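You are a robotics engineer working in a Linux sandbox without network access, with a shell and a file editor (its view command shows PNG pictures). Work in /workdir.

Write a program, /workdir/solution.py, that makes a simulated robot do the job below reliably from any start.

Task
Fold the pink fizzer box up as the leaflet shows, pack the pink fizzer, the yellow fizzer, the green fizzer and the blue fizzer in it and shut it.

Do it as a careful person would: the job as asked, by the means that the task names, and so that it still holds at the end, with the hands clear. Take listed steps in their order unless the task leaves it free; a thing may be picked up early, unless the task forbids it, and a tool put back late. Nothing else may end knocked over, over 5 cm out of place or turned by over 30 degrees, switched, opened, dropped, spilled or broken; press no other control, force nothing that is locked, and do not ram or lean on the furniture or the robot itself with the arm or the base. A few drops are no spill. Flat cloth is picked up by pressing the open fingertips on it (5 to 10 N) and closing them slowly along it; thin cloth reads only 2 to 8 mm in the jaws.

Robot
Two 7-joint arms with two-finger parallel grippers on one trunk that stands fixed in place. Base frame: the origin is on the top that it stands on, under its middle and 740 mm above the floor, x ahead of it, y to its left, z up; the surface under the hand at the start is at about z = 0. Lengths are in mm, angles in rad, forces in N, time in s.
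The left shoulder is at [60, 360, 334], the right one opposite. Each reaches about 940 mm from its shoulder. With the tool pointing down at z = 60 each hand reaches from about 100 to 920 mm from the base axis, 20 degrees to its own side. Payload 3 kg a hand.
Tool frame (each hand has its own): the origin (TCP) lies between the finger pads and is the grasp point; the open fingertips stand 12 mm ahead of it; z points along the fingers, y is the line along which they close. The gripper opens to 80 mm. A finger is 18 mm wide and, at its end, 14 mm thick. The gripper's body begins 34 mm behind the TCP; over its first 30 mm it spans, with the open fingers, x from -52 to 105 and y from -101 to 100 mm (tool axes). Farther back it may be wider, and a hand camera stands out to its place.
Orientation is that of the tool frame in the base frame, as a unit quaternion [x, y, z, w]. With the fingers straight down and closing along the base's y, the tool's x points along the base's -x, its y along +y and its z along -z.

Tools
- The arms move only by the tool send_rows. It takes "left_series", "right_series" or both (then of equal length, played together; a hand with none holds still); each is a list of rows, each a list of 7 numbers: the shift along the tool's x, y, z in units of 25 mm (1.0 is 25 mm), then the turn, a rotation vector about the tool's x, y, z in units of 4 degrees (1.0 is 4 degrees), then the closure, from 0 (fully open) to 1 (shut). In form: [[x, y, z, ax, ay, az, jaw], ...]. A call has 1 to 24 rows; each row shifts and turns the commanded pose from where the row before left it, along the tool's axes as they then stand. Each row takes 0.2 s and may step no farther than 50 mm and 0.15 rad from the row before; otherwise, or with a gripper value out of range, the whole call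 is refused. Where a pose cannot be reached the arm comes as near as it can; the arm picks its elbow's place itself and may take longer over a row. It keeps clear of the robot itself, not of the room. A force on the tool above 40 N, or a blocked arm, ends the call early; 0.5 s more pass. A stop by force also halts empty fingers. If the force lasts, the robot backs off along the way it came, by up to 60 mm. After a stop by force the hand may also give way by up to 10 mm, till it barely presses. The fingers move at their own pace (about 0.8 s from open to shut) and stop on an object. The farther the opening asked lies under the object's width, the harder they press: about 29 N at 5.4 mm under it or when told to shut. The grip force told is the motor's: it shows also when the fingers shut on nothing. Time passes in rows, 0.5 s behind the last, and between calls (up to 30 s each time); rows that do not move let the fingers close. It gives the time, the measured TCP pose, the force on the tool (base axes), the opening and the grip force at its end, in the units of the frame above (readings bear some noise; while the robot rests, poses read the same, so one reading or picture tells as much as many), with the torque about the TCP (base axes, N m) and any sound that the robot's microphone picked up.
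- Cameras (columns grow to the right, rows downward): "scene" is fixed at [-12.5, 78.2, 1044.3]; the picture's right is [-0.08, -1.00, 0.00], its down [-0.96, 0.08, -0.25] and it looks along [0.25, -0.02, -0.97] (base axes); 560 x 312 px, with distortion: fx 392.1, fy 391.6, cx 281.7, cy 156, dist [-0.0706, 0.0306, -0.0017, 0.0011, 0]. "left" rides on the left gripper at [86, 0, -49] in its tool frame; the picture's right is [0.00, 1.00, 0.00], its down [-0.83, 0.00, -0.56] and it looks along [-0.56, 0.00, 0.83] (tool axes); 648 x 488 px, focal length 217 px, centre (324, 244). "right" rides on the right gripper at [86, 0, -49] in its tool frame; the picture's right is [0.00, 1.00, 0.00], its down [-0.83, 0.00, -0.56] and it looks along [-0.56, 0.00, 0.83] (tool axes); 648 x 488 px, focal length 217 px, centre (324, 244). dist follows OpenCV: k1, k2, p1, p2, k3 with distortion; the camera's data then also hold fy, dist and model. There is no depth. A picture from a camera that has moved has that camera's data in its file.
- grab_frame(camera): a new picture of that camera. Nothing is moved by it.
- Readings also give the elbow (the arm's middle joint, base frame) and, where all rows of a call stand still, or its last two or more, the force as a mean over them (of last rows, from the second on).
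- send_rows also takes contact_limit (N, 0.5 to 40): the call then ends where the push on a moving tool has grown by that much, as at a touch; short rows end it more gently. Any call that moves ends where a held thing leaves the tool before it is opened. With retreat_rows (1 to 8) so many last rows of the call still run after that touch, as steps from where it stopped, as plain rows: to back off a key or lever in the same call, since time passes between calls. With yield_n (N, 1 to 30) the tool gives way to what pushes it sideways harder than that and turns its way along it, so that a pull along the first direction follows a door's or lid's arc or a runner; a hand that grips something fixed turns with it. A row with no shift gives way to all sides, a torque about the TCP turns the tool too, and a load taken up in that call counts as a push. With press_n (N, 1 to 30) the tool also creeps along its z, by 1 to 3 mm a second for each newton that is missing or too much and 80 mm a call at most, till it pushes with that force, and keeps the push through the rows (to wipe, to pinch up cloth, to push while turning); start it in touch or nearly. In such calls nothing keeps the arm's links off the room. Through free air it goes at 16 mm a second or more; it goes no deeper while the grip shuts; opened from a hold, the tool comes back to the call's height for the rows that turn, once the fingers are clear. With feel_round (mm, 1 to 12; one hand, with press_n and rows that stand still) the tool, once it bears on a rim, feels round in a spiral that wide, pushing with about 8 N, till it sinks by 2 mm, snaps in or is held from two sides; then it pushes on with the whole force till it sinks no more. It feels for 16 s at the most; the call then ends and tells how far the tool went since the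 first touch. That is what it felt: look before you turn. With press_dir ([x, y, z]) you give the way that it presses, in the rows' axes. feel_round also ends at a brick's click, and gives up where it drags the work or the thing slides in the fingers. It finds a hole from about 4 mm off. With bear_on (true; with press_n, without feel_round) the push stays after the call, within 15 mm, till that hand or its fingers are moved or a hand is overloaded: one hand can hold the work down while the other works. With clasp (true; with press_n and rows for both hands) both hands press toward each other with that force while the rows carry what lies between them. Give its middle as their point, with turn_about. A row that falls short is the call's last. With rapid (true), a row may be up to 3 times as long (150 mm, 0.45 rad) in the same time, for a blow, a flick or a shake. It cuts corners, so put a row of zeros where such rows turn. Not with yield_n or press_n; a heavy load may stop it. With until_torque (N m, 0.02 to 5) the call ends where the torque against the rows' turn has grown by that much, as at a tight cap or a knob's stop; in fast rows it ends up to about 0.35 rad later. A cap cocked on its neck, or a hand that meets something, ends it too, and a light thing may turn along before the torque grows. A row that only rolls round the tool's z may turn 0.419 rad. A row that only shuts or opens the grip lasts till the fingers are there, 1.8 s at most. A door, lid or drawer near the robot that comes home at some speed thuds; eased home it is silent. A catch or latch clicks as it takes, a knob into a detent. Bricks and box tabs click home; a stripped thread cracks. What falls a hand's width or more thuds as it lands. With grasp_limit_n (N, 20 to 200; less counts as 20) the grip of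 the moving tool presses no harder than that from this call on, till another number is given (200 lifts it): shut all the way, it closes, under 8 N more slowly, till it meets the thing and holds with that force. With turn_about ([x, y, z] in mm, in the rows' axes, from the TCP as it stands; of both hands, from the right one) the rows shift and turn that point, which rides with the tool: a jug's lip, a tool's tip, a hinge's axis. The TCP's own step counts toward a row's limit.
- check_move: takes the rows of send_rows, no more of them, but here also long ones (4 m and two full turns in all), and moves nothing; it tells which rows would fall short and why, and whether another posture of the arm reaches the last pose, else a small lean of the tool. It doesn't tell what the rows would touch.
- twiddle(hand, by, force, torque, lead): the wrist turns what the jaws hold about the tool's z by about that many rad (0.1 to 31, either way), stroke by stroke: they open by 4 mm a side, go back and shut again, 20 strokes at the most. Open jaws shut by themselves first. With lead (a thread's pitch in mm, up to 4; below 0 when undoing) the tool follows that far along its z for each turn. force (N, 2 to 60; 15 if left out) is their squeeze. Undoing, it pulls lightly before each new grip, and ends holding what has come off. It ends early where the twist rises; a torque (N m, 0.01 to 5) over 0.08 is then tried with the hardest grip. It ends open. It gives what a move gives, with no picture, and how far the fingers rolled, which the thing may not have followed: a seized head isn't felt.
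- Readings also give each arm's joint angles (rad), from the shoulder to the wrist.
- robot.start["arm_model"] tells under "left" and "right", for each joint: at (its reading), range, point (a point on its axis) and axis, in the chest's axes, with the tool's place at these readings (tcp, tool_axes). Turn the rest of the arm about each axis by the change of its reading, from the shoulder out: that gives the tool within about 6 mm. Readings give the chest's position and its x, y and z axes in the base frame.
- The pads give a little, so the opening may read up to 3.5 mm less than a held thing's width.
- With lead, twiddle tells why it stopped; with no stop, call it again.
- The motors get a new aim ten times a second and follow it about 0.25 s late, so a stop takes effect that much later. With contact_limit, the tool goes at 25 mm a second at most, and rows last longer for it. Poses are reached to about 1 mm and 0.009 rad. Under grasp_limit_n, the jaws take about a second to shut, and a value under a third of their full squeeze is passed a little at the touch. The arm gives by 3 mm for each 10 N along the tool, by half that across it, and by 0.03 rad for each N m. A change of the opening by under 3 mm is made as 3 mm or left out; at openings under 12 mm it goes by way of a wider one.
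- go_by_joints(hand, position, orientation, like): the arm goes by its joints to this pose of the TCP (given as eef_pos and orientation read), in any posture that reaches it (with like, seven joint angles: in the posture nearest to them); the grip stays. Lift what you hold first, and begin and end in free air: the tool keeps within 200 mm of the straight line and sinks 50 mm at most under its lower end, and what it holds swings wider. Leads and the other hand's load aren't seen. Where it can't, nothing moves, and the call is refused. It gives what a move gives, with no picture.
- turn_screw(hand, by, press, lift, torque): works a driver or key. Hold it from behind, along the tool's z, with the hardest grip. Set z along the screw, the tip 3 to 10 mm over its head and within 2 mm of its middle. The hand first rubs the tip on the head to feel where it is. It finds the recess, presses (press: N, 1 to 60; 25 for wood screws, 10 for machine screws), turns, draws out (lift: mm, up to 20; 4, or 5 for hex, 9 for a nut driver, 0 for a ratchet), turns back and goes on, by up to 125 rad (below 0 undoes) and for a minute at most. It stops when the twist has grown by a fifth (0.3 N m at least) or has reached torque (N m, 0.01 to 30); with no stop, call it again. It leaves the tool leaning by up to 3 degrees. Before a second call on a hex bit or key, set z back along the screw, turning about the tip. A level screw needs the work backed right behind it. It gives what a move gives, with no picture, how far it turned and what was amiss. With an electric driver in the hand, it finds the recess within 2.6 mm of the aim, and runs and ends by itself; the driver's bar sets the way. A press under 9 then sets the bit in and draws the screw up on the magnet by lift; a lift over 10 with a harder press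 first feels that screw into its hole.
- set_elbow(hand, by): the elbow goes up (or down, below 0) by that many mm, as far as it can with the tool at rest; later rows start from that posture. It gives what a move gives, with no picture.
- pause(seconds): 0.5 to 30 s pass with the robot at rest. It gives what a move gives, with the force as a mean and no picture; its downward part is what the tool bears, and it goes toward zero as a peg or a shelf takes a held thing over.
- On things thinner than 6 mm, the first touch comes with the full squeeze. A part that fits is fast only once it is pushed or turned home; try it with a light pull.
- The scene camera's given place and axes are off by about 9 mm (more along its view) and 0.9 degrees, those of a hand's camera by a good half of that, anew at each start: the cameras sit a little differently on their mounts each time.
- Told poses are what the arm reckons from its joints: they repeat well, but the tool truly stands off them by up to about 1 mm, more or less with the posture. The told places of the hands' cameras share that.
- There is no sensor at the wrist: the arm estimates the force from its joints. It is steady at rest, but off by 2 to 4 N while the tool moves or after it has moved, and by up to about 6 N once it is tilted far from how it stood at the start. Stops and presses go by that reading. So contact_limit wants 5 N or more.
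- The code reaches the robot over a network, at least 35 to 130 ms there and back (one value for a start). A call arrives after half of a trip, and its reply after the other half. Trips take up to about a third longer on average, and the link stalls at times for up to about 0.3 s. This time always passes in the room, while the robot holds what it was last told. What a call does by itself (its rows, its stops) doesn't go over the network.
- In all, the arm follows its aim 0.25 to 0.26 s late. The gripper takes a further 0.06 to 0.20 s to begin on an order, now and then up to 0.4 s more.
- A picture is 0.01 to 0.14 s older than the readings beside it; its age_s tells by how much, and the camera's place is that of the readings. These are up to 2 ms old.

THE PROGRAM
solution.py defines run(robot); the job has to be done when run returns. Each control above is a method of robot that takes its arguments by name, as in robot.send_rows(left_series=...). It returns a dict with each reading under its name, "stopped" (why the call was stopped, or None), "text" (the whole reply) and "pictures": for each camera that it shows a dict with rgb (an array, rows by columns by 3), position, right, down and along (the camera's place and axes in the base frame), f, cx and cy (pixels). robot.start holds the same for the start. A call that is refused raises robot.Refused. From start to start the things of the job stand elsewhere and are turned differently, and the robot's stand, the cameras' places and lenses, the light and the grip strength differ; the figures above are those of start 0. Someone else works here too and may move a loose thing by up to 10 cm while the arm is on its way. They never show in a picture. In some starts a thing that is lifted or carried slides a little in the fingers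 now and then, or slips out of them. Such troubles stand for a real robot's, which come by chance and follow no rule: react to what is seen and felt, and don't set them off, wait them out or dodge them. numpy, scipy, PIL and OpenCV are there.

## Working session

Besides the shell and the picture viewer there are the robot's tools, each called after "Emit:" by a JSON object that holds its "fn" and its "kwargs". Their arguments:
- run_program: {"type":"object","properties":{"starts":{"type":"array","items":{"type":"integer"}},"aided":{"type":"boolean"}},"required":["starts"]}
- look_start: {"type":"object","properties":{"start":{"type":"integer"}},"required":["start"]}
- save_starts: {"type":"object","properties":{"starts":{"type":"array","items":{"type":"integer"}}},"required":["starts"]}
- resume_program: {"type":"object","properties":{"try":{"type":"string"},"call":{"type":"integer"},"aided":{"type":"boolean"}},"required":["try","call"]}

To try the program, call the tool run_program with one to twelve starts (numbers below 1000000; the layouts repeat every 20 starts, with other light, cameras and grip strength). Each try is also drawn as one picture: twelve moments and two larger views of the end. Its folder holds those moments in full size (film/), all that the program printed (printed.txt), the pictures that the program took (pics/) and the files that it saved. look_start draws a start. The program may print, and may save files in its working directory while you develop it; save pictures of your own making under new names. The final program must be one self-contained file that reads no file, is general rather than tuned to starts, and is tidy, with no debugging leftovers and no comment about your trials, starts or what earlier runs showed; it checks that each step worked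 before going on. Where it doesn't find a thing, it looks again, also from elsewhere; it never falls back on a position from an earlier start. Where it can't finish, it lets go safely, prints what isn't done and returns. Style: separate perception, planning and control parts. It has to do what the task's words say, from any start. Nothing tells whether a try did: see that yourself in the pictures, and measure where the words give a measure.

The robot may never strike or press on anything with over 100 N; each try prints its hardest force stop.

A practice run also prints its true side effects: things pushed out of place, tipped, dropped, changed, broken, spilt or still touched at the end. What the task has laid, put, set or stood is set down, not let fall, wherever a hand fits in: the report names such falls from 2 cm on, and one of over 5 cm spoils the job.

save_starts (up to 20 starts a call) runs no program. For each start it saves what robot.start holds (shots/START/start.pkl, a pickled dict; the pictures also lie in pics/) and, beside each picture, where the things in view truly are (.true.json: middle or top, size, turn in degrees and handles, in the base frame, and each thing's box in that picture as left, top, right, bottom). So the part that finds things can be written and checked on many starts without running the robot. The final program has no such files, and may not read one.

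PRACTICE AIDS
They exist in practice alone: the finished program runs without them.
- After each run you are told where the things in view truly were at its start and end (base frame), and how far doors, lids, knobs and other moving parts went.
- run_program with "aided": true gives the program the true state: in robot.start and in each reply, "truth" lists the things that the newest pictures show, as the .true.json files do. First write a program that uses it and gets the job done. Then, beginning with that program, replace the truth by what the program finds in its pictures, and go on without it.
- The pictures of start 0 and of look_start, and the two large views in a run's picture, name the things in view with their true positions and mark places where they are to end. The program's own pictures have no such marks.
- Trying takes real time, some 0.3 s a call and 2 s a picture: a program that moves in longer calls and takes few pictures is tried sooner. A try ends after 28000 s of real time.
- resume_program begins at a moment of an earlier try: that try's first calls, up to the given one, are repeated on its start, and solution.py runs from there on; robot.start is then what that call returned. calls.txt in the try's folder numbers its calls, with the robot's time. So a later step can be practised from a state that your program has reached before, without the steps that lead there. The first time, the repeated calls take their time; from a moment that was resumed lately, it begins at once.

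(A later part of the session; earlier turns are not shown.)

Emit:
{"fn": "run_program", "kwargs": {"starts": [122,123,125,127,128,129,132,133,134,135,136,138], "aided": true}}

```text
start 122: the program ran to its end; ended at 1313 s after 673 calls; force stops 0; side effects: none; picture: runs/115_start122/film.png
truly, at the start (base frame, mm): pink fizzer box middle [314.0, -41.0, 2.0], turned -126.0 degrees; pink fizzer middle [286.0, 306.0, 13.0], turned 44.0 degrees; pink fizzer box inside top [315.0, -42.0, 3.0], turned -126.0 degrees; yellow fizzer middle [340.0, 359.0, 13.0], turned 44.0 degrees; green fizzer middle [233.0, 361.0, 13.0], turned 44.0 degrees; blue fizzer middle [288.0, 414.0, 13.0], turned 44.0 degrees; fizzer box leaflet middle [592.0, 205.0, 133.0], turned -92.0 degrees; pink fizzer box left back ear middle [451.0, -14.0, 2.0], turned to 0.0 degrees (shut 90.0, open 0.0); fizzer tray middle [287.0, 360.0, 6.0], turned 44.0 degrees; pink fizzer box left lid wing middle [521.0, -77.0, 2.0], turned to 0.0 degrees (shut 90.0, open 0.0); pink fizzer box left side middle [375.0, 42.0, 2.0], turned to 0.0 degrees (shut 90.0, open 0.0); pink fizzer box back wall middle [391.0, -97.0, 2.0], turned to -0.0 degrees (shut 90.0, open 0.0); pink fizzer box lid middle [464.0, -151.0, 2.0], turned to 0.0 degrees (shut 90.0, open 0.0); pink fizzer box left front ear middle [296.0, 100.0, 2.0], turned to -0.0 degrees (shut 90.0, open 0.0); pink fizzer box lid flap middle [534.0, -202.0, 2.0], turned to 0.0 degrees (shut 90.0, open 0.0); pink fizzer box front wall middle [236.0, 16.0, 2.0], turned to -0.0 degrees (shut 90.0, open 0.0)
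truly, at the end (base frame, mm): pink fizzer box inside top [306.0, -102.0, 3.0], turned -161.0 degrees; pink fizzer box back wall middle [330.0, -171.0, 23.0], turned to 87.1 degrees (shut 90.0, open 0.0); pink fizzer box lid middle [308.0, -107.0, 44.0], turned to 93.4 degrees (shut 90.0, open 0.0); pink fizzer box left lid wing middle [380.0, -79.0, 28.0], turned to 89.2 degrees (shut 90.0, open 0.0); pink fizzer box wall top middle [282.0, -33.0, 45.0], turned to 87.5 degrees (shut 90.0, open 0.0); pink fizzer box left side middle [383.0, -73.0, 23.0], turned to 89.7 degrees (shut 90.0, open 0.0); pink fizzer box front wall middle [281.0, -30.0, 23.0], turned to 89.3 degrees (shut 90.0, open 0.0); pink fizzer box inner wall middle [284.0, -37.0, 24.0], turned to 91.6 degrees (shut 90.0, open 0.0); pink fizzer box lid flap middle [285.0, -41.0, 26.0], turned to 86.0 degrees (shut 90.0, open 0.0); pink fizzer box right lid wing middle [234.0, -130.0, 28.0], turned to 87.6 degrees (shut 90.0, open 0.0); fizzer box leaflet middle [592.0, 205.0, 133.0], turned -92.0 degrees; pink fizzer box right side middle [229.0, -127.0, 23.0], turned to 89.9 degrees (shut 90.0, open 0.0); fizzer tray middle [283.0, 355.0, 6.0], turned 44.0 degrees; purple t-shirt middle [626.0, -372.0, 31.0], its own corners (two of the hem, then the upper outer ends) [[594.0, -383.0, 9.0], [620.0, -390.0, 1.0], [684.0, -458.0, 1.0], [599.0, -272.0, 2.0]], the middle of its top edge [670.0, -355.0, 2.0], 21% lying open
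truly, parts that move: pink fizzer box left back ear turns from 90 (shut) to 0 (open) degrees: 0 at the start, -7.2 to 151.6 on the way, 89.3 at the end; pink fizzer box left lid wing turns from 90 (shut) to 0 (open) degrees: 0 at the start, 0 to 150.6 on the way, 89.2 at the end; pink fizzer box left side turns from 90 (shut) to 0 (open) degrees: 0 at the start, 0 to 139.5 on the way, 89.7 at the end; pink fizzer box back wall turns from 90 (shut) to 0 (open) degrees: -0 at the start, -1.3 to 90.6 on the way, 87.1 at the end; pink fizzer box lid turns from 90 (shut) to 0 (open) degrees: 0 at the start, -1.1 to 93.4 on the way, 93.4 at the end; pink fizzer box left front ear turns from 90 (shut) to 0 (open) degrees: -0 at the start, -6.8 to 142.8 on the way, 89.5 at the end; pink fizzer box lid flap turns from 90 (shut) to 0 (open) degrees: 0 at the start, 0 to 119.8 on the way, 86 at the end; pink fizzer box front wall turns from 90 (shut) to 0 (open) degrees: -0 at the start, -0 to 90.9 on the way, 89.3 at the end
The box is folded, packed and shut.

start 123: the program ran to its end; ended at 1090 s after 553 calls; force stops 0; side effects: none; picture: runs/115_start123/film.png
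truly, at the start (base frame, mm): pink fizzer box middle [323.0, -66.0, 2.0], turned -164.0 degrees; pink fizzer middle [316.0, 192.0, 13.0], turned 63.0 degrees; pink fizzer box inside top [323.0, -68.0, 3.0], turned -164.0 degrees; yellow fizzer middle [350.0, 259.0, 13.0], turned 63.0 degrees; green fizzer middle [248.0, 226.0, 13.0], turned 63.0 degrees; blue fizzer middle [283.0, 294.0, 13.0], turned 63.0 degrees; fizzer box leaflet middle [591.0, 219.0, 133.0], turned -86.0 degrees; pink fizzer box left side middle [422.0, -38.0, 2.0], turned to 0.0 degrees (shut 90.0, open 0.0); pink fizzer box left front ear middle [394.0, 56.0, 2.0], turned to -0.0 degrees (shut 90.0, open 0.0); pink fizzer box left back ear middle [448.0, -129.0, 2.0], turned to 0.0 degrees (shut 90.0, open 0.0); pink fizzer box front wall middle [296.0, 25.0, 2.0], turned to -0.0 degrees (shut 90.0, open 0.0); pink fizzer box wall top middle [289.0, 49.0, 2.0], turned to -0.0 degrees (shut 90.0, open 0.0); fizzer tray middle [299.0, 243.0, 6.0], turned 63.0 degrees; pink fizzer box inner wall middle [282.0, 73.0, 2.0], turned to 0.0 degrees (shut 90.0, open 0.0); pink fizzer box left lid wing middle [465.0, -222.0, 2.0], turned to 0.0 degrees (shut 90.0, open 0.0); pink fizzer box back wall middle [349.0, -158.0, 2.0], turned to -0.0 degrees (shut 90.0, open 0.0)
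truly, at the end (base frame, mm): pink fizzer box inside top [327.0, -79.0, 3.0], turned -178.0 degrees; pink fizzer box wall top middle [325.0, -7.0, 45.0], turned to 87.6 degrees (shut 90.0, open 0.0); pink fizzer box back wall middle [329.0, -152.0, 23.0], turned to 89.4 degrees (shut 90.0, open 0.0); pink fizzer box lid middle [327.0, -83.0, 41.0], turned to 93.1 degrees (shut 90.0, open 0.0); pink fizzer box front wall middle [325.0, -3.0, 23.0], turned to 89.3 degrees (shut 90.0, open 0.0); pink fizzer box left lid wing middle [404.0, -79.0, 25.0], turned to 90.8 degrees (shut 90.0, open 0.0); pink fizzer box inner wall middle [325.0, -11.0, 24.0], turned to 91.4 degrees (shut 90.0, open 0.0); pink fizzer box left side middle [408.0, -75.0, 23.0], turned to 89.6 degrees (shut 90.0, open 0.0); fizzer tray middle [299.0, 243.0, 6.0], turned 63.0 degrees; fizzer box leaflet middle [591.0, 219.0, 133.0], turned -86.0 degrees; pink fizzer box right lid wing middle [249.0, -84.0, 25.0], turned to 87.5 degrees (shut 90.0, open 0.0); pink fizzer box right side middle [245.0, -80.0, 23.0], turned to 89.4 degrees (shut 90.0, open 0.0); purple t-shirt middle [626.0, -372.0, 31.0], its own corners (two of the hem, then the upper outer ends) [[594.0, -383.0, 9.0], [620.0, -390.0, 1.0], [684.0, -458.0, 1.0], [599.0, -272.0, 2.0]], the middle of its top edge [670.0, -355.0, 2.0], 21% lying open
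truly, parts that move: pink fizzer box left side turns from 90 (shut) to 0 (open) degrees: 0 at the start, 0 to 139.3 on the way, 89.6 at the end; pink fizzer box left front ear turns from 90 (shut) to 0 (open) degrees: -0 at the start, -6.7 to 145.4 on the way, 89.5 at the end; pink fizzer box left back ear turns from 90 (shut) to 0 (open) degrees: 0 at the start, -6.8 to 153.6 on the way, 90.9 at the end; pink fizzer box front wall turns from 90 (shut) to 0 (open) degrees: -0 at the start, -0.1 to 90.8 on the way, 89.3 at the end; pink fizzer box wall top turns from 90 (shut) to 0 (open) degrees: -0 at the start, -0 to 98.4 on the way, 87.6 at the end; pink fizzer box inner wall turns from 90 (shut) to 0 (open) degrees: 0 at the start, 0 to 109.9 on the way, 91.4 at the end; pink fizzer box left lid wing turns from 90 (shut) to 0 (open) degrees: 0 at the start, 0 to 152.8 on the way, 90.8 at the end; pink fizzer box back wall turns from 90 (shut) to 0 (open) degrees: -0 at the start, -1.4 to 90.6 on the way, 89.4 at the end
The box is folded, packed and shut.

start 125: the program ran to its end; ended at 1253 s after 654 calls; force stops 0; side effects: none; picture: runs/115_start125/film.png
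truly, at the start (base frame, mm): pink fizzer box middle [275.0, -85.0, 2.0], turned -117.0 degrees; pink fizzer middle [184.0, 283.0, 13.0], turned -51.0 degrees; yellow fizzer middle [233.0, 225.0, 13.0], turned -51.0 degrees; green fizzer middle [243.0, 332.0, 13.0], turned -51.0 degrees; blue fizzer middle [291.0, 273.0, 13.0], turned -51.0 degrees; pink fizzer box left lid wing middle [486.0, -87.0, 2.0], turned to 0.0 degrees (shut 90.0, open 0.0); pink fizzer box left back ear middle [407.0, -36.0, 2.0], turned to 0.0 degrees (shut 90.0, open 0.0); fizzer box leaflet middle [570.0, 179.0, 133.0], turned -92.0 degrees; pink fizzer box left side middle [322.0, 7.0, 2.0], turned to 0.0 degrees (shut 90.0, open 0.0); pink fizzer box lid middle [441.0, -169.0, 2.0], turned to 0.0 degrees (shut 90.0, open 0.0); pink fizzer box back wall middle [361.0, -128.0, 2.0], turned to -0.0 degrees (shut 90.0, open 0.0); pink fizzer box lid flap middle [518.0, -208.0, 2.0], turned to 0.0 degrees (shut 90.0, open 0.0); pink fizzer box right lid wing middle [401.0, -253.0, 2.0], turned to 0.0 degrees (shut 90.0, open 0.0); fizzer tray middle [238.0, 278.0, 6.0], turned -51.0 degrees; pink fizzer box right back ear middle [313.0, -220.0, 2.0], turned to 0.0 degrees (shut 90.0, open 0.0); pink fizzer box front wall middle [190.0, -41.0, 2.0], turned to -0.0 degrees (shut 90.0, open 0.0)
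truly, at the end (base frame, mm): pink fizzer box inside top [318.0, -88.0, 3.0], turned -162.0 degrees; pink fizzer box back wall middle [341.0, -158.0, 23.0], turned to 87.2 degrees (shut 90.0, open 0.0); pink fizzer box lid middle [320.0, -93.0, 43.0], turned to 93.8 degrees (shut 90.0, open 0.0); pink fizzer box wall top middle [296.0, -18.0, 45.0], turned to 87.7 degrees (shut 90.0, open 0.0); pink fizzer box left lid wing middle [393.0, -67.0, 27.0], turned to 88.2 degrees (shut 90.0, open 0.0); fizzer box leaflet middle [570.0, 179.0, 133.0], turned -92.0 degrees; pink fizzer box front wall middle [295.0, -15.0, 23.0], turned to 89.3 degrees (shut 90.0, open 0.0); pink fizzer box inner wall middle [297.0, -22.0, 24.0], turned to 91.3 degrees (shut 90.0, open 0.0); pink fizzer box left side middle [396.0, -61.0, 23.0], turned to 89.4 degrees (shut 90.0, open 0.0); pink fizzer box lid flap middle [299.0, -26.0, 25.0], turned to 85.8 degrees (shut 90.0, open 0.0); pink fizzer box right side middle [240.0, -111.0, 23.0], turned to 89.5 degrees (shut 90.0, open 0.0); fizzer tray middle [238.0, 278.0, 6.0], turned -51.0 degrees; purple t-shirt middle [574.0, -417.0, 29.0], its own corners (two of the hem, then the upper outer ends) [[544.0, -433.0, 7.0], [570.0, -439.0, 1.0], [634.0, -508.0, 1.0], [549.0, -322.0, 2.0]], the middle of its top edge [620.0, -405.0, 2.0], 22% lying open
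truly, parts that move: pink fizzer box left lid wing turns from 90 (shut) to 0 (open) degrees: 0 at the start, 0 to 148.8 on the way, 88.2 at the end; pink fizzer box left back ear turns from 90 (shut) to 0 (open) degrees: 0 at the start, -7.3 to 148.5 on the way, 89.3 at the end; pink fizzer box left side turns from 90 (shut) to 0 (open) degrees: 0 at the start, -0.1 to 139.6 on the way, 89.4 at the end; pink fizzer box lid turns from 90 (shut) to 0 (open) degrees: 0 at the start, -0.1 to 93.8 on the way, 93.8 at the end; pink fizzer box back wall turns from 90 (shut) to 0 (open) degrees: -0 at the start, -1.5 to 90.6 on the way, 87.2 at the end; pink fizzer box lid flap turns from 90 (shut) to 0 (open) degrees: 0 at the start, 0 to 119 on the way, 85.8 at the end; pink fizzer box right lid wing turns from 90 (shut) to 0 (open) degrees: 0 at the start, 0 to 150.9 on the way, 89.5 at the end; pink fizzer box right back ear turns from 90 (shut) to 0 (open) degrees: 0 at the start, -0.9 to 157.7 on the way, 90.3 at the end
The box is folded, packed and shut.

start 127: the program ran to its end; ended at 1173 s after 610 calls; force stops 0; side effects: none; picture: runs/115_start127/film.png
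truly, at the start (base frame, mm): pink fizzer box middle [337.0, -164.0, 2.0], turned 172.0 degrees; pink fizzer middle [327.0, 349.0, 13.0], turned -83.0 degrees; pink fizzer box inside top [336.0, -165.0, 3.0], turned 172.0 degrees; yellow fizzer middle [336.0, 273.0, 13.0], turned -83.0 degrees; green fizzer middle [402.0, 358.0, 13.0], turned -83.0 degrees; blue fizzer middle [411.0, 282.0, 13.0], turned -83.0 degrees; fizzer box leaflet middle [572.0, 154.0, 133.0], turned -90.0 degrees; pink fizzer box left front ear middle [452.0, -81.0, 2.0], turned to -0.0 degrees (shut 90.0, open 0.0); fizzer tray middle [369.0, 315.0, 6.0], turned -83.0 degrees; pink fizzer box left side middle [439.0, -178.0, 2.0], turned to 0.0 degrees (shut 90.0, open 0.0); pink fizzer box inner wall middle [356.0, -20.0, 2.0], turned to 0.0 degrees (shut 90.0, open 0.0); pink fizzer box wall top middle [353.0, -44.0, 2.0], turned to -0.0 degrees (shut 90.0, open 0.0); pink fizzer box front wall middle [350.0, -69.0, 2.0], turned to -0.0 degrees (shut 90.0, open 0.0); pink fizzer box left back ear middle [426.0, -272.0, 2.0], turned to 0.0 degrees (shut 90.0, open 0.0)
truly, at the end (base frame, mm): pink fizzer box inside top [320.0, -84.0, 3.0], turned -168.0 degrees; pink fizzer box back wall middle [335.0, -155.0, 23.0], turned to 88.4 degrees (shut 90.0, open 0.0); pink fizzer box wall top middle [304.0, -12.0, 45.0], turned to 87.6 degrees (shut 90.0, open 0.0); pink fizzer box lid middle [321.0, -88.0, 42.0], turned to 94.0 degrees (shut 90.0, open 0.0); pink fizzer box front wall middle [304.0, -9.0, 23.0], turned to 89.3 degrees (shut 90.0, open 0.0); pink fizzer box left lid wing middle [396.0, -70.0, 25.0], turned to 87.5 degrees (shut 90.0, open 0.0); pink fizzer box inner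 wall middle [305.0, -16.0, 24.0], turned to 91.4 degrees (shut 90.0, open 0.0); fizzer box leaflet middle [572.0, 154.0, 133.0], turned -90.0 degrees; pink fizzer box left side middle [399.0, -65.0, 23.0], turned to 89.5 degrees (shut 90.0, open 0.0); pink fizzer box right lid wing middle [245.0, -102.0, 25.0], turned to 90.0 degrees (shut 90.0, open 0.0); pink fizzer box right side middle [239.0, -99.0, 23.0], turned to 89.5 degrees (shut 90.0, open 0.0); fizzer tray middle [370.0, 315.0, 6.0], turned -83.0 degrees; purple t-shirt middle [574.0, -418.0, 29.0], its own corners (two of the hem, then the upper outer ends) [[544.0, -433.0, 7.0], [570.0, -439.0, 1.0], [634.0, -508.0, 1.0], [549.0, -322.0, 2.0]], the middle of its top edge [620.0, -405.0, 2.0], 22% lying open
truly, parts that move: pink fizzer box left front ear turns from 90 (shut) to 0 (open) degrees: -0 at the start, -9.8 to 146.2 on the way, 89.5 at the end; pink fizzer box left side turns from 90 (shut) to 0 (open) degrees: 0 at the start, 0 to 140.9 on the way, 89.5 at the end; pink fizzer box inner wall turns from 90 (shut) to 0 (open) degrees: 0 at the start, 0 to 111.4 on the way, 91.4 at the end; pink fizzer box wall top turns from 90 (shut) to 0 (open) degrees: -0 at the start, -0 to 98.4 on the way, 87.6 at the end; pink fizzer box front wall turns from 90 (shut) to 0 (open) degrees: -0 at the start, -0.1 to 90.9 on the way, 89.3 at the end; pink fizzer box left back ear turns from 90 (shut) to 0 (open) degrees: 0 at the start, -10.1 to 147 on the way, 89.4 at the end; pink fizzer box back wall turns from 90 (shut) to 0 (open) degrees: -0 at the start, -1.6 to 90.6 on the way, 88.4 at the end; pink fizzer box left lid wing turns from 90 (shut) to 0 (open) degrees: 0 at the start, 0 to 147.7 on the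 way, 87.5 at the end
The box is folded, packed and shut.

start 128: the program ran to its end; ended at 1236 s after 659 calls; force stops 0; side effects: none; picture: runs/115_start128/film.png
truly, at the start (base frame, mm): pink fizzer box middle [352.0, -74.0, 2.0], turned -167.0 degrees; pink fizzer middle [313.0, 299.0, 13.0], turned -116.0 degrees; pink fizzer box inside top [352.0, -75.0, 3.0], turned -167.0 degrees; yellow fizzer middle [280.0, 231.0, 13.0], turned -116.0 degrees; green fizzer middle [381.0, 266.0, 13.0], turned -116.0 degrees; blue fizzer middle [349.0, 198.0, 13.0], turned -116.0 degrees; pink fizzer box left side middle [453.0, -51.0, 2.0], turned to 0.0 degrees (shut 90.0, open 0.0); pink fizzer box left front ear middle [431.0, 44.0, 2.0], turned to -0.0 degrees (shut 90.0, open 0.0); pink fizzer box left back ear middle [473.0, -144.0, 2.0], turned to 0.0 degrees (shut 90.0, open 0.0); fizzer box leaflet middle [579.0, 228.0, 133.0], turned -88.0 degrees; pink fizzer box left lid wing middle [484.0, -238.0, 2.0], turned to 0.0 degrees (shut 90.0, open 0.0); pink fizzer box front wall middle [331.0, 20.0, 2.0], turned to -0.0 degrees (shut 90.0, open 0.0); pink fizzer box back wall middle [373.0, -167.0, 2.0], turned to -0.0 degrees (shut 90.0, open 0.0); pink fizzer box wall top middle [326.0, 44.0, 2.0], turned to -0.0 degrees (shut 90.0, open 0.0); pink fizzer box inner wall middle [320.0, 68.0, 2.0], turned to 0.0 degrees (shut 90.0, open 0.0); pink fizzer box lid middle [392.0, -256.0, 2.0], turned to 0.0 degrees (shut 90.0, open 0.0)
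truly, at the end (base frame, mm): pink fizzer box inside top [329.0, -84.0, 3.0], turned -170.0 degrees; pink fizzer box back wall middle [341.0, -156.0, 23.0], turned to 87.1 degrees (shut 90.0, open 0.0); pink fizzer box wall top middle [317.0, -12.0, 45.0], turned to 85.1 degrees (shut 90.0, open 0.0); pink fizzer box lid middle [330.0, -89.0, 44.0], turned to 93.1 degrees (shut 90.0, open 0.0); pink fizzer box front wall middle [316.0, -9.0, 23.0], turned to 89.3 degrees (shut 90.0, open 0.0); pink fizzer box lid flap middle [318.0, -20.0, 27.0], turned to 86.4 degrees (shut 90.0, open 0.0); pink fizzer box inner wall middle [317.0, -16.0, 24.0], turned to 93.9 degrees (shut 90.0, open 0.0); pink fizzer box left side middle [409.0, -68.0, 23.0], turned to 89.7 degrees (shut 90.0, open 0.0); fizzer tray middle [330.0, 249.0, 6.0], turned -116.0 degrees; pink fizzer box right lid wing middle [254.0, -99.0, 28.0], turned to 93.4 degrees (shut 90.0, open 0.0); fizzer box leaflet middle [579.0, 228.0, 133.0], turned -88.0 degrees; pink fizzer box right side middle [248.0, -96.0, 23.0], turned to 89.4 degrees (shut 90.0, open 0.0); purple t-shirt middle [626.0, -372.0, 31.0], its own corners (two of the hem, then the upper outer ends) [[594.0, -383.0, 9.0], [620.0, -390.0, 1.0], [684.0, -458.0, 1.0], [599.0, -272.0, 2.0]], the middle of its top edge [670.0, -355.0, 2.0], 21% lying open
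truly, parts that move: pink fizzer box left side turns from 90 (shut) to 0 (open) degrees: 0 at the start, 0 to 141 on the way, 89.7 at the end; pink fizzer box left front ear turns from 90 (shut) to 0 (open) degrees: -0 at the start, -10.1 to 144.7 on the way, 89.5 at the end; pink fizzer box left back ear turns from 90 (shut) to 0 (open) degrees: 0 at the start, -10.4 to 144.4 on the way, 89.3 at the end; pink fizzer box left lid wing turns from 90 (shut) to 0 (open) degrees: 0 at the start, 0 to 160.3 on the way, 94.4 at the end; pink fizzer box front wall turns from 90 (shut) to 0 (open) degrees: -0 at the start, -0.1 to 91.5 on the way, 89.3 at the end; pink fizzer box back wall turns from 90 (shut) to 0 (open) degrees: -0 at the start, -1.6 to 90.6 on the way, 87.1 at the end; pink fizzer box wall top turns from 90 (shut) to 0 (open) degrees: -0 at the start, -0 to 98.1 on the way, 85.1 at the end; pink fizzer box inner wall turns from 90 (shut) to 0 (open) degrees: 0 at the start, 0 to 113.1 on the way, 93.9 at the end
The box is folded, packed and shut.

start 129: the program ran to its end; ended at 1251 s after 648 calls; force stops 0; side effects: none; picture: runs/115_start129/film.png
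truly, at the start (base frame, mm): pink fizzer box middle [286.0, -79.0, 2.0], turned 140.0 degrees; pink fizzer middle [256.0, 281.0, 13.0], turned -2.0 degrees; pink fizzer box inside top [285.0, -80.0, 3.0], turned 140.0 degrees; yellow fizzer middle [332.0, 278.0, 13.0], turned -2.0 degrees; green fizzer middle [259.0, 357.0, 13.0], turned -2.0 degrees; blue fizzer middle [335.0, 354.0, 13.0], turned -2.0 degrees; pink fizzer box left front ear middle [428.0, -70.0, 2.0], turned to -0.0 degrees (shut 90.0, open 0.0); pink fizzer box inner wall middle [380.0, 33.0, 2.0], turned to 0.0 degrees (shut 90.0, open 0.0); pink fizzer box wall top middle [364.0, 14.0, 2.0], turned to -0.0 degrees (shut 90.0, open 0.0); fizzer box leaflet middle [534.0, 269.0, 133.0], turned -84.0 degrees; pink fizzer box front wall middle [348.0, -5.0, 2.0], turned to -0.0 degrees (shut 90.0, open 0.0); pink fizzer box left side middle [365.0, -145.0, 2.0], turned to 0.0 degrees (shut 90.0, open 0.0); pink fizzer box right front ear middle [271.0, 63.0, 2.0], turned to -0.0 degrees (shut 90.0, open 0.0); pink fizzer box left back ear middle [304.0, -218.0, 2.0], turned to 0.0 degrees (shut 90.0, open 0.0); fizzer tray middle [296.0, 318.0, 6.0], turned -2.0 degrees; pink fizzer box right side middle [207.0, -12.0, 2.0], turned to 0.0 degrees (shut 90.0, open 0.0)
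truly, at the end (base frame, mm): pink fizzer box inside top [310.0, -90.0, 3.0], turned -165.0 degrees; pink fizzer box back wall middle [328.0, -160.0, 23.0], turned to 90.0 degrees (shut 90.0, open 0.0); pink fizzer box lid middle [311.0, -93.0, 41.0], turned to 92.8 degrees (shut 90.0, open 0.0); pink fizzer box wall top middle [291.0, -20.0, 45.0], turned to 86.7 degrees (shut 90.0, open 0.0); pink fizzer box left lid wing middle [384.0, -72.0, 25.0], turned to 91.8 degrees (shut 90.0, open 0.0); pink fizzer box left side middle [388.0, -68.0, 23.0], turned to 89.7 degrees (shut 90.0, open 0.0); pink fizzer box front wall middle [290.0, -17.0, 23.0], turned to 89.3 degrees (shut 90.0, open 0.0); pink fizzer box inner wall middle [292.0, -23.0, 24.0], turned to 92.4 degrees (shut 90.0, open 0.0); fizzer box leaflet middle [536.0, 270.0, 133.0], turned -83.0 degrees; pink fizzer box lid flap middle [293.0, -27.0, 21.0], turned to 87.3 degrees (shut 90.0, open 0.0); pink fizzer box right lid wing middle [236.0, -111.0, 25.0], turned to 90.1 degrees (shut 90.0, open 0.0); pink fizzer box right side middle [230.0, -109.0, 23.0], turned to 89.4 degrees (shut 90.0, open 0.0); fizzer tray middle [296.0, 318.0, 6.0], turned -3.0 degrees; purple t-shirt middle [624.0, -368.0, 27.0], its own corners (two of the hem, then the upper outer ends) [[595.0, -383.0, 7.0], [620.0, -389.0, 1.0], [684.0, -458.0, 1.0], [599.0, -272.0, 2.0]], the middle of its top edge [669.0, -355.0, 2.0], 22% lying open
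truly, parts that move: pink fizzer box left front ear turns from 90 (shut) to 0 (open) degrees: -0 at the start, -12.3 to 145.5 on the way, 89.5 at the end; pink fizzer box inner wall turns from 90 (shut) to 0 (open) degrees: 0 at the start, 0 to 109.8 on the way, 92.4 at the end; pink fizzer box wall top turns from 90 (shut) to 0 (open) degrees: -0 at the start, -0 to 98.2 on the way, 86.7 at the end; pink fizzer box front wall turns from 90 (shut) to 0 (open) degrees: -0 at the start, -0 to 91.4 on the way, 89.3 at the end; pink fizzer box left side turns from 90 (shut) to 0 (open) degrees: 0 at the start, 0 to 142.1 on the way, 89.7 at the end; pink fizzer box right front ear turns from 90 (shut) to 0 (open) degrees: -0 at the start, -1.7 to 143.7 on the way, 89.5 at the end; pink fizzer box left back ear turns from 90 (shut) to 0 (open) degrees: 0 at the start, -12.6 to 149.7 on the way, 89.5 at the end; pink fizzer box right side turns from 90 (shut) to 0 (open) degrees: 0 at the start, -0.1 to 135.7 on the way, 89.4 at the end
The box is folded, packed and shut.

start 132: the program ran to its end; ended at 1267 s after 675 calls; force stops 0; side effects: none; picture: runs/115_start132/film.png
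truly, at the start (base frame, mm): pink fizzer box middle [292.0, -33.0, 2.0], turned 167.0 degrees; pink fizzer middle [373.0, 300.0, 13.0], turned 137.0 degrees; pink fizzer box inside top [291.0, -35.0, 3.0], turned 167.0 degrees; yellow fizzer middle [317.0, 352.0, 13.0], turned 137.0 degrees; green fizzer middle [321.0, 244.0, 13.0], turned 137.0 degrees; blue fizzer middle [265.0, 296.0, 13.0], turned 137.0 degrees; fizzer box leaflet middle [560.0, 285.0, 133.0], turned -86.0 degrees; pink fizzer box left front ear middle [414.0, 40.0, 2.0], turned to -0.0 degrees (shut 90.0, open 0.0); pink fizzer box left side middle [392.0, -56.0, 2.0], turned to 0.0 degrees (shut 90.0, open 0.0); fizzer tray middle [319.0, 298.0, 6.0], turned 137.0 degrees; pink fizzer box inner wall middle [324.0, 109.0, 2.0], turned to 0.0 degrees (shut 90.0, open 0.0); pink fizzer box wall top middle [319.0, 85.0, 2.0], turned to -0.0 degrees (shut 90.0, open 0.0); pink fizzer box front wall middle [313.0, 60.0, 2.0], turned to -0.0 degrees (shut 90.0, open 0.0); pink fizzer box left back ear middle [371.0, -148.0, 2.0], turned to 0.0 degrees (shut 90.0, open 0.0); pink fizzer box back wall middle [270.0, -126.0, 2.0], turned to -0.0 degrees (shut 90.0, open 0.0); pink fizzer box right front ear middle [213.0, 85.0, 2.0], turned to -0.0 degrees (shut 90.0, open 0.0)
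truly, at the end (base frame, mm): pink fizzer box inside top [301.0, -89.0, 3.0], turned -168.0 degrees; pink fizzer box back wall middle [316.0, -160.0, 23.0], turned to 89.8 degrees (shut 90.0, open 0.0); pink fizzer box wall top middle [285.0, -18.0, 45.0], turned to 85.0 degrees (shut 90.0, open 0.0); pink fizzer box lid middle [301.0, -93.0, 41.0], turned to 92.9 degrees (shut 90.0, open 0.0); pink fizzer box left lid wing middle [375.0, -74.0, 25.0], turned to 93.7 degrees (shut 90.0, open 0.0); pink fizzer box left side middle [380.0, -70.0, 23.0], turned to 89.6 degrees (shut 90.0, open 0.0); pink fizzer box front wall middle [284.0, -15.0, 23.0], turned to 89.3 degrees (shut 90.0, open 0.0); pink fizzer box inner wall middle [286.0, -22.0, 24.0], turned to 94.1 degrees (shut 90.0, open 0.0); purple t-shirt middle [575.0, -321.0, 30.0], its own corners (two of the hem, then the upper outer ends) [[544.0, -333.0, 8.0], [570.0, -340.0, 1.0], [634.0, -408.0, 1.0], [549.0, -222.0, 2.0]], the middle of its top edge [620.0, -305.0, 2.0], 21% lying open; fizzer tray middle [319.0, 298.0, 6.0], turned 137.0 degrees; fizzer box leaflet middle [560.0, 285.0, 133.0], turned -86.0 degrees; pink fizzer box right side middle [220.0, -105.0, 23.0], turned to 89.4 degrees (shut 90.0, open 0.0)
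truly, parts that move: pink fizzer box left front ear turns from 90 (shut) to 0 (open) degrees: -0 at the start, -13.2 to 144 on the way, 89.5 at the end; pink fizzer box left side turns from 90 (shut) to 0 (open) degrees: 0 at the start, 0 to 142.5 on the way, 89.6 at the end; pink fizzer box inner wall turns from 90 (shut) to 0 (open) degrees: 0 at the start, 0 to 110.1 on the way, 94.1 at the end; pink fizzer box wall top turns from 90 (shut) to 0 (open) degrees: -0 at the start, -0 to 98.2 on the way, 85 at the end; pink fizzer box front wall turns from 90 (shut) to 0 (open) degrees: -0 at the start, -0.1 to 91.2 on the way, 89.3 at the end; pink fizzer box left back ear turns from 90 (shut) to 0 (open) degrees: 0 at the start, -13.5 to 143.5 on the way, 89.5 at the end; pink fizzer box back wall turns from 90 (shut) to 0 (open) degrees: -0 at the start, -1.4 to 90.6 on the way, 89.8 at the end; pink fizzer box right front ear turns from 90 (shut) to 0 (open) degrees: -0 at the start, -1.6 to 145.6 on the way, 89.5 at the end
The box is folded, packed and shut.

start 133: the program ran to its end; ended at 1210 s after 609 calls; force stops 1, the hardest at 40 N; side effects: none; picture: runs/115_start133/film.png
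truly, at the start (base frame, mm): pink fizzer box middle [327.0, -59.0, 2.0], turned 171.0 degrees; pink fizzer middle [332.0, 333.0, 13.0], turned 94.0 degrees; pink fizzer box inside top [327.0, -61.0, 3.0], turned 171.0 degrees; yellow fizzer middle [327.0, 409.0, 13.0], turned 94.0 degrees; green fizzer middle [256.0, 328.0, 13.0], turned 94.0 degrees; blue fizzer middle [251.0, 404.0, 13.0], turned 94.0 degrees; fizzer box leaflet middle [599.0, 249.0, 133.0], turned -88.0 degrees; pink fizzer box left front ear middle [443.0, 22.0, 2.0], turned to -0.0 degrees (shut 90.0, open 0.0); fizzer tray middle [292.0, 368.0, 6.0], turned 94.0 degrees; pink fizzer box left side middle [429.0, -75.0, 2.0], turned to 0.0 degrees (shut 90.0, open 0.0); pink fizzer box inner wall middle [349.0, 84.0, 2.0], turned to 0.0 degrees (shut 90.0, open 0.0); pink fizzer box wall top middle [345.0, 60.0, 2.0], turned to -0.0 degrees (shut 90.0, open 0.0); pink fizzer box front wall middle [341.0, 35.0, 2.0], turned to -0.0 degrees (shut 90.0, open 0.0); pink fizzer box left back ear middle [414.0, -169.0, 2.0], turned to 0.0 degrees (shut 90.0, open 0.0); pink fizzer box back wall middle [312.0, -154.0, 2.0], turned to -0.0 degrees (shut 90.0, open 0.0); pink fizzer box right front ear middle [240.0, 53.0, 2.0], turned to -0.0 degrees (shut 90.0, open 0.0)
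truly, at the end (base frame, mm): pink fizzer box inside top [341.0, -72.0, 3.0], turned -171.0 degrees; pink fizzer box wall top middle [330.0, 0.0, 45.0], turned to 86.8 degrees (shut 90.0, open 0.0); pink fizzer box back wall middle [353.0, -145.0, 23.0], turned to 87.1 degrees (shut 90.0, open 0.0); pink fizzer box lid middle [342.0, -77.0, 44.0], turned to 93.4 degrees (shut 90.0, open 0.0); pink fizzer box front wall middle [329.0, 3.0, 23.0], turned to 89.3 degrees (shut 90.0, open 0.0); pink fizzer box lid flap middle [331.0, -8.0, 26.0], turned to 86.1 degrees (shut 90.0, open 0.0); pink fizzer box inner wall middle [331.0, -4.0, 24.0], turned to 92.2 degrees (shut 90.0, open 0.0); pink fizzer box left side middle [422.0, -58.0, 23.0], turned to 89.7 degrees (shut 90.0, open 0.0); pink fizzer box right lid wing middle [265.0, -87.0, 28.0], turned to 87.5 degrees (shut 90.0, open 0.0); pink fizzer box right side middle [260.0, -83.0, 23.0], turned to 89.4 degrees (shut 90.0, open 0.0); fizzer box leaflet middle [599.0, 249.0, 133.0], turned -88.0 degrees; purple t-shirt middle [626.0, -371.0, 30.0], its own corners (two of the hem, then the upper outer ends) [[594.0, -383.0, 9.0], [620.0, -390.0, 1.0], [684.0, -458.0, 1.0], [599.0, -272.0, 2.0]], the middle of its top edge [670.0, -355.0, 2.0], 21% lying open; fizzer tray middle [292.0, 368.0, 6.0], turned 94.0 degrees
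truly, parts that move: pink fizzer box left front ear turns from 90 (shut) to 0 (open) degrees: -0 at the start, -7.9 to 144.3 on the way, 89.5 at the end; pink fizzer box left side turns from 90 (shut) to 0 (open) degrees: 0 at the start, 0 to 140 on the way, 89.7 at the end; pink fizzer box inner wall turns from 90 (shut) to 0 (open) degrees: 0 at the start, 0 to 109.7 on the way, 92.2 at the end; pink fizzer box wall top turns from 90 (shut) to 0 (open) degrees: -0 at the start, -0 to 98.2 on the way, 86.8 at the end; pink fizzer box front wall turns from 90 (shut) to 0 (open) degrees: -0 at the start, -0.1 to 90.9 on the way, 89.3 at the end; pink fizzer box left back ear turns from 90 (shut) to 0 (open) degrees: 0 at the start, -8.2 to 150.5 on the way, 89.3 at the end; pink fizzer box back wall turns from 90 (shut) to 0 (open) degrees: -0 at the start, -1.1 to 90.6 on the way, 87.1 at the end; pink fizzer box right front ear turns from 90 (shut) to 0 (open) degrees: -0 at the start, -0.7 to 144.2 on the way, 89.5 at the end
While packing the green fizzer: stopped in row 5 (right hand): the held thing left the tool; the commanded pose is now the measured one
The box is folded, packed and shut.

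start 134: the program ran to its end; ended at 1239 s after 646 calls; force stops 0; side effects: none; picture: runs/115_start134/film.png
truly, at the start (base frame, mm): pink fizzer box middle [400.0, -108.0, 2.0], turned 119.0 degrees; pink fizzer middle [334.0, 297.0, 13.0], turned 165.0 degrees; pink fizzer box inside top [398.0, -108.0, 3.0], turned 119.0 degrees; yellow fizzer middle [261.0, 316.0, 13.0], turned 165.0 degrees; green fizzer middle [315.0, 224.0, 13.0], turned 165.0 degrees; blue fizzer middle [242.0, 243.0, 13.0], turned 165.0 degrees; fizzer box leaflet middle [573.0, 259.0, 133.0], turned -95.0 degrees; pink fizzer box inner wall middle [527.0, -37.0, 2.0], turned to 0.0 degrees (shut 90.0, open 0.0); pink fizzer box wall top middle [505.0, -49.0, 2.0], turned to -0.0 degrees (shut 90.0, open 0.0); pink fizzer box left front ear middle [535.0, -150.0, 2.0], turned to -0.0 degrees (shut 90.0, open 0.0); pink fizzer box front wall middle [484.0, -61.0, 2.0], turned to -0.0 degrees (shut 90.0, open 0.0); pink fizzer box right front ear middle [436.0, 30.0, 2.0], turned to -0.0 degrees (shut 90.0, open 0.0); pink fizzer box left side middle [450.0, -198.0, 2.0], turned to 0.0 degrees (shut 90.0, open 0.0); fizzer tray middle [288.0, 270.0, 6.0], turned 165.0 degrees; pink fizzer box right side middle [350.0, -17.0, 2.0], turned to 0.0 degrees (shut 90.0, open 0.0); purple t-shirt middle [626.0, -372.0, 31.0], its own corners (two of the hem, then the upper outer ends) [[594.0, -383.0, 9.0], [620.0, -390.0, 1.0], [684.0, -458.0, 1.0], [599.0, -272.0, 2.0]], the middle of its top edge [670.0, -355.0, 2.0], 21% lying open
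truly, at the end (base frame, mm): pink fizzer box inside top [285.0, -90.0, 3.0], turned -162.0 degrees; pink fizzer box back wall middle [308.0, -160.0, 23.0], turned to 87.0 degrees (shut 90.0, open 0.0); pink fizzer box lid middle [287.0, -96.0, 45.0], turned to 92.7 degrees (shut 90.0, open 0.0); pink fizzer box wall top middle [263.0, -21.0, 45.0], turned to 88.8 degrees (shut 90.0, open 0.0); pink fizzer box left lid wing middle [360.0, -69.0, 29.0], turned to 87.4 degrees (shut 90.0, open 0.0); pink fizzer box left side middle [362.0, -63.0, 23.0], turned to 89.6 degrees (shut 90.0, open 0.0); pink fizzer box front wall middle [262.0, -18.0, 23.0], turned to 89.3 degrees (shut 90.0, open 0.0); pink fizzer box lid flap middle [265.0, -29.0, 28.0], turned to 86.7 degrees (shut 90.0, open 0.0); pink fizzer box inner wall middle [264.0, -25.0, 23.0], turned to 90.2 degrees (shut 90.0, open 0.0); fizzer tray middle [288.0, 270.0, 6.0], turned 165.0 degrees; fizzer box leaflet middle [573.0, 259.0, 133.0], turned -95.0 degrees; pink fizzer box right side middle [207.0, -114.0, 23.0], turned to 89.4 degrees (shut 90.0, open 0.0); purple t-shirt middle [626.0, -371.0, 30.0], its own corners (two of the hem, then the upper outer ends) [[594.0, -383.0, 9.0], [620.0, -390.0, 1.0], [684.0, -458.0, 1.0], [599.0, -272.0, 2.0]], the middle of its top edge [670.0, -355.0, 2.0], 21% lying open
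truly, parts that move: pink fizzer box inner wall turns from 90 (shut) to 0 (open) degrees: 0 at the start, 0 to 107.7 on the way, 90.2 at the end; pink fizzer box wall top turns from 90 (shut) to 0 (open) degrees: -0 at the start, -0 to 98.2 on the way, 88.8 at the end; pink fizzer box left front ear turns from 90 (shut) to 0 (open) degrees: -0 at the start, -7.7 to 144.3 on the way, 89.5 at the end; pink fizzer box front wall turns from 90 (shut) to 0 (open) degrees: -0 at the start, -0.1 to 91.1 on the way, 89.3 at the end; pink fizzer box right front ear turns from 90 (shut) to 0 (open) degrees: -0 at the start, -4.8 to 145.9 on the way, 89.5 at the end; pink fizzer box left side turns from 90 (shut) to 0 (open) degrees: 0 at the start, -0.1 to 139.9 on the way, 89.6 at the end; pink fizzer box right side turns from 90 (shut) to 0 (open) degrees: 0 at the start, 0 to 137.9 on the way, 89.4 at the end; pink fizzer box left back ear turns from 90 (shut) to 0 (open) degrees: 0 at the start, -8 to 146.5 on the way, 89.3 at the end
The box is folded, packed and shut.

start 135: the program ran to its end; ended at 1619 s after 845 calls; force stops 0; side effects: none; picture: runs/115_start135/film.png
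truly, at the start (base frame, mm): pink fizzer box middle [282.0, 145.0, 2.0], turned -114.0 degrees; pink fizzer middle [206.0, 662.0, 13.0], turned -125.0 degrees; pink fizzer box inside top [284.0, 144.0, 3.0], turned -114.0 degrees; yellow fizzer middle [162.0, 600.0, 13.0], turned -125.0 degrees; green fizzer middle [268.0, 618.0, 13.0], turned -125.0 degrees; blue fizzer middle [224.0, 556.0, 13.0], turned -125.0 degrees; pink fizzer box lid flap middle [531.0, 34.0, 3.0], turned to 0.0 degrees (shut 90.0, open 0.0); pink fizzer box left lid wing middle [493.0, 153.0, 2.0], turned to -0.0 degrees (shut 90.0, open 0.0); pink fizzer box lid middle [452.0, 69.0, 2.0], turned to 0.3 degrees (shut 90.0, open 0.0); pink fizzer box right lid wing middle [417.0, -17.0, 2.0], turned to -0.0 degrees (shut 90.0, open 0.0); purple t-shirt middle [576.0, -122.0, 31.0], its own corners (two of the hem, then the upper outer ends) [[544.0, -133.0, 9.0], [570.0, -140.0, 1.0], [634.0, -208.0, 1.0], [549.0, -22.0, 1.0]], the middle of its top edge [620.0, -105.0, 2.0], 21% lying open; pink fizzer box back wall middle [370.0, 106.0, 2.0], turned to 0.2 degrees (shut 90.0, open 0.0); pink fizzer box left back ear middle [411.0, 200.0, 2.0], turned to 0.0 degrees (shut 90.0, open 0.0); pink fizzer box right back ear middle [327.0, 12.0, 2.0], turned to 0.0 degrees (shut 90.0, open 0.0); pink fizzer box left side middle [325.0, 239.0, 2.0], turned to 0.0 degrees (shut 90.0, open 0.0); fizzer tray middle [215.0, 609.0, 6.0], turned -125.0 degrees
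truly, at the end (base frame, mm): pink fizzer box inside top [358.0, -288.0, 3.0], turned -164.0 degrees; pink fizzer box wall top middle [338.0, -218.0, 45.0], turned to 87.9 degrees (shut 90.0, open 0.0); pink fizzer box lid middle [359.0, -291.0, 41.0], turned to 92.8 degrees (shut 90.0, open 0.0); pink fizzer box left lid wing middle [433.0, -268.0, 25.0], turned to 87.5 degrees (shut 90.0, open 0.0); pink fizzer box left side middle [436.0, -264.0, 23.0], turned to 89.6 degrees (shut 90.0, open 0.0); pink fizzer box inner wall middle [339.0, -222.0, 24.0], turned to 91.2 degrees (shut 90.0, open 0.0); pink fizzer box front wall middle [337.0, -215.0, 23.0], turned to 89.3 degrees (shut 90.0, open 0.0); pink fizzer box back wall middle [378.0, -358.0, 23.0], turned to 89.9 degrees (shut 90.0, open 0.0); pink fizzer box right lid wing middle [284.0, -311.0, 25.0], turned to 89.7 degrees (shut 90.0, open 0.0); pink fizzer box right side middle [279.0, -309.0, 23.0], turned to 89.4 degrees (shut 90.0, open 0.0); purple t-shirt middle [573.0, -124.0, 27.0], its own corners (two of the hem, then the upper outer ends) [[544.0, -134.0, 8.0], [570.0, -140.0, 1.0], [634.0, -208.0, 1.0], [549.0, -22.0, 1.0]], the middle of its top edge [619.0, -105.0, 2.0], 22% lying open; fizzer box leaflet middle [548.0, 463.0, 133.0], turned -85.0 degrees
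truly, parts that move: pink fizzer box lid flap turns from 90 (shut) to 0 (open) degrees: 0 at the start, -5.2 to 118 on the way, 87.4 at the end; pink fizzer box left lid wing turns from 90 (shut) to 0 (open) degrees: -0 at the start, -0 to 146.7 on the way, 87.5 at the end; pink fizzer box lid turns from 90 (shut) to 0 (open) degrees: 0.3 at the start, -0.1 to 92.8 on the way, 92.8 at the end; pink fizzer box right lid wing turns from 90 (shut) to 0 (open) degrees: -0 at the start, -0 to 151.2 on the way, 89.7 at the end; pink fizzer box back wall turns from 90 (shut) to 0 (open) degrees: 0.2 at the start, -1.5 to 90.6 on the way, 89.9 at the end; pink fizzer box left back ear turns from 90 (shut) to 0 (open) degrees: 0 at the start, -8.7 to 148.7 on the way, 89.5 at the end; pink fizzer box right back ear turns from 90 (shut) to 0 (open) degrees: 0 at the start, 0 to 148.2 on the way, 89.5 at the end; pink fizzer box left side turns from 90 (shut) to 0 (open) degrees: 0 at the start, -0.1 to 140.2 on the way, 89.6 at the end
The box is folded, packed and shut.

start 136: the program ran to its end; ended at 1252 s after 631 calls; force stops 0; side effects: none; picture: runs/115_start136/film.png
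truly, at the start (base frame, mm): pink fizzer box middle [298.0, -110.0, 2.0], turned 172.0 degrees; pink fizzer middle [250.0, 282.0, 13.0], turned -117.0 degrees; pink fizzer box inside top [298.0, -112.0, 3.0], turned 172.0 degrees; yellow fizzer middle [216.0, 214.0, 13.0], turned -117.0 degrees; green fizzer middle [318.0, 248.0, 13.0], turned -117.0 degrees; blue fizzer middle [284.0, 180.0, 13.0], turned -117.0 degrees; pink fizzer box left front ear middle [414.0, -27.0, 2.0], turned to -0.0 degrees (shut 90.0, open 0.0); pink fizzer box left side middle [401.0, -124.0, 2.0], turned to 0.0 degrees (shut 90.0, open 0.0); pink fizzer box wall top middle [315.0, 10.0, 2.0], turned to -0.0 degrees (shut 90.0, open 0.0); pink fizzer box front wall middle [312.0, -15.0, 2.0], turned to -0.0 degrees (shut 90.0, open 0.0); pink fizzer box inner wall middle [319.0, 34.0, 2.0], turned to 0.0 degrees (shut 90.0, open 0.0); fizzer box leaflet middle [604.0, 203.0, 133.0], turned -90.0 degrees; pink fizzer box left back ear middle [387.0, -218.0, 2.0], turned to 0.0 degrees (shut 90.0, open 0.0); pink fizzer box back wall middle [285.0, -205.0, 2.0], turned to -0.0 degrees (shut 90.0, open 0.0); pink fizzer box right front ear middle [210.0, 1.0, 2.0], turned to -0.0 degrees (shut 90.0, open 0.0); pink fizzer box right side middle [196.0, -96.0, 2.0], turned to 0.0 degrees (shut 90.0, open 0.0)
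truly, at the end (base frame, mm): pink fizzer box inside top [328.0, -69.0, 3.0], turned -170.0 degrees; pink fizzer box wall top middle [316.0, 2.0, 45.0], turned to 87.5 degrees (shut 90.0, open 0.0); pink fizzer box back wall middle [340.0, -141.0, 23.0], turned to 89.9 degrees (shut 90.0, open 0.0); pink fizzer box front wall middle [315.0, 5.0, 23.0], turned to 89.3 degrees (shut 90.0, open 0.0); pink fizzer box lid middle [329.0, -73.0, 41.0], turned to 92.7 degrees (shut 90.0, open 0.0); pink fizzer box inner wall middle [316.0, -2.0, 24.0], turned to 91.5 degrees (shut 90.0, open 0.0); pink fizzer box left side middle [408.0, -54.0, 23.0], turned to 89.8 degrees (shut 90.0, open 0.0); fizzer tray middle [267.0, 231.0, 6.0], turned -117.0 degrees; pink fizzer box right lid wing middle [252.0, -84.0, 25.0], turned to 87.5 degrees (shut 90.0, open 0.0); pink fizzer box right side middle [247.0, -81.0, 23.0], turned to 89.4 degrees (shut 90.0, open 0.0); fizzer box leaflet middle [604.0, 203.0, 133.0], turned -90.0 degrees; purple t-shirt middle [625.0, -422.0, 30.0], its own corners (two of the hem, then the upper outer ends) [[594.0, -433.0, 8.0], [620.0, -440.0, 1.0], [684.0, -508.0, 1.0], [599.0, -322.0, 2.0]], the middle of its top edge [670.0, -405.0, 2.0], 21% lying open
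truly, parts that move: pink fizzer box left front ear turns from 90 (shut) to 0 (open) degrees: -0 at the start, -11.3 to 143.8 on the way, 89.5 at the end; pink fizzer box left side turns from 90 (shut) to 0 (open) degrees: 0 at the start, 0 to 141.6 on the way, 89.8 at the end; pink fizzer box wall top turns from 90 (shut) to 0 (open) degrees: -0 at the start, -0.1 to 98.3 on the way, 87.5 at the end; pink fizzer box front wall turns from 90 (shut) to 0 (open) degrees: -0 at the start, -0 to 90.9 on the way, 89.3 at the end; pink fizzer box inner wall turns from 90 (shut) to 0 (open) degrees: 0 at the start, 0 to 108.3 on the way, 91.5 at the end; pink fizzer box left back ear turns from 90 (shut) to 0 (open) degrees: 0 at the start, -11.7 to 149.7 on the way, 89.5 at the end; pink fizzer box back wall turns from 90 (shut) to 0 (open) degrees: -0 at the start, -1.3 to 90.6 on the way, 89.9 at the end; pink fizzer box right front ear turns from 90 (shut) to 0 (open) degrees: -0 at the start, -1.5 to 143.1 on the way, 89.6 at the end
While packing the pink fizzer: the fingers did not get down beside the pink fizzer
The box is folded, packed and shut.

start 138: the program ran to its end; ended at 1357 s after 710 calls; force stops 0; side effects: none; picture: runs/115_start138/film.png
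truly, at the start (base frame, mm): pink fizzer box middle [308.0, -162.0, 2.0], turned -124.0 degrees; pink fizzer middle [233.0, 285.0, 13.0], turned -51.0 degrees; pink fizzer box inside top [310.0, -163.0, 3.0], turned -124.0 degrees; yellow fizzer middle [281.0, 226.0, 13.0], turned -51.0 degrees; green fizzer middle [292.0, 333.0, 13.0], turned -51.0 degrees; blue fizzer middle [340.0, 273.0, 13.0], turned -51.0 degrees; fizzer box leaflet middle [550.0, 192.0, 133.0], turned -83.0 degrees; pink fizzer box left back ear middle [445.0, -130.0, 2.0], turned to 0.0 degrees (shut 90.0, open 0.0); pink fizzer box left side middle [366.0, -76.0, 2.0], turned to 0.0 degrees (shut 90.0, open 0.0); pink fizzer box left lid wing middle [517.0, -191.0, 3.0], turned to -0.0 degrees (shut 90.0, open 0.0); pink fizzer box left front ear middle [285.0, -22.0, 2.0], turned to 0.0 degrees (shut 90.0, open 0.0); pink fizzer box back wall middle [388.0, -216.0, 2.0], turned to 0.3 degrees (shut 90.0, open 0.0); pink fizzer box lid middle [462.0, -266.0, 3.0], turned to 0.6 degrees (shut 90.0, open 0.0); pink fizzer box front wall middle [229.0, -108.0, 2.0], turned to 0.0 degrees (shut 90.0, open 0.0); pink fizzer box wall top middle [208.0, -94.0, 2.0], turned to -0.0 degrees (shut 90.0, open 0.0); pink fizzer box lid flap middle [533.0, -315.0, 4.0], turned to 0.0 degrees (shut 90.0, open 0.0)
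truly, at the end (base frame, mm): pink fizzer box inside top [300.0, -94.0, 3.0], turned -165.0 degrees; pink fizzer box back wall middle [320.0, -165.0, 23.0], turned to 87.0 degrees (shut 90.0, open 0.0); pink fizzer box lid middle [302.0, -100.0, 45.0], turned to 92.7 degrees (shut 90.0, open 0.0); fizzer box leaflet middle [550.0, 192.0, 133.0], turned -83.0 degrees; pink fizzer box left lid wing middle [376.0, -77.0, 29.0], turned to 88.8 degrees (shut 90.0, open 0.0); pink fizzer box wall top middle [281.0, -24.0, 45.0], turned to 86.4 degrees (shut 90.0, open 0.0); pink fizzer box left side middle [379.0, -71.0, 23.0], turned to 89.7 degrees (shut 90.0, open 0.0); pink fizzer box front wall middle [280.0, -21.0, 23.0], turned to 89.3 degrees (shut 90.0, open 0.0); pink fizzer box lid flap middle [283.0, -32.0, 28.0], turned to 86.7 degrees (shut 90.0, open 0.0); pink fizzer box inner wall middle [282.0, -28.0, 24.0], turned to 92.7 degrees (shut 90.0, open 0.0); pink fizzer box right lid wing middle [226.0, -117.0, 29.0], turned to 87.9 degrees (shut 90.0, open 0.0); fizzer tray middle [289.0, 281.0, 6.0], turned -51.0 degrees; pink fizzer box right side middle [221.0, -114.0, 23.0], turned to 89.4 degrees (shut 90.0, open 0.0); purple t-shirt middle [601.0, -437.0, 24.0], its own corners (two of the hem, then the upper outer ends) [[569.0, -451.0, 3.0], [589.0, -471.0, 1.0], [660.0, -555.0, 1.0], [610.0, -327.0, 3.0]], the middle of its top edge [664.0, -443.0, 5.0], 23% lying open
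truly, parts that move: pink fizzer box left back ear turns from 90 (shut) to 0 (open) degrees: 0 at the start, -12.6 to 144.6 on the way, 89.3 at the end; pink fizzer box left side turns from 90 (shut) to 0 (open) degrees: 0 at the start, 0 to 142.1 on the way, 89.7 at the end; pink fizzer box left lid wing turns from 90 (shut) to 0 (open) degrees: -0 at the start, -0 to 149.7 on the way, 88.8 at the end; pink fizzer box left front ear turns from 90 (shut) to 0 (open) degrees: 0 at the start, -12.3 to 144.5 on the way, 89.5 at the end; pink fizzer box back wall turns from 90 (shut) to 0 (open) degrees: 0.3 at the start, -1.7 to 90.6 on the way, 87 at the end; pink fizzer box lid turns from 90 (shut) to 0 (open) degrees: 0.6 at the start, -0.2 to 92.7 on the way, 92.7 at the end; pink fizzer box front wall turns from 90 (shut) to 0 (open) degrees: 0 at the start, -0.1 to 91.4 on the way, 89.3 at the end; pink fizzer box wall top turns from 90 (shut) to 0 (open) degrees: -0 at the start, -0 to 98.2 on the way, 86.4 at the end
While folding the left side up: the pad slid over the left side
The box is folded, packed and shut.
```

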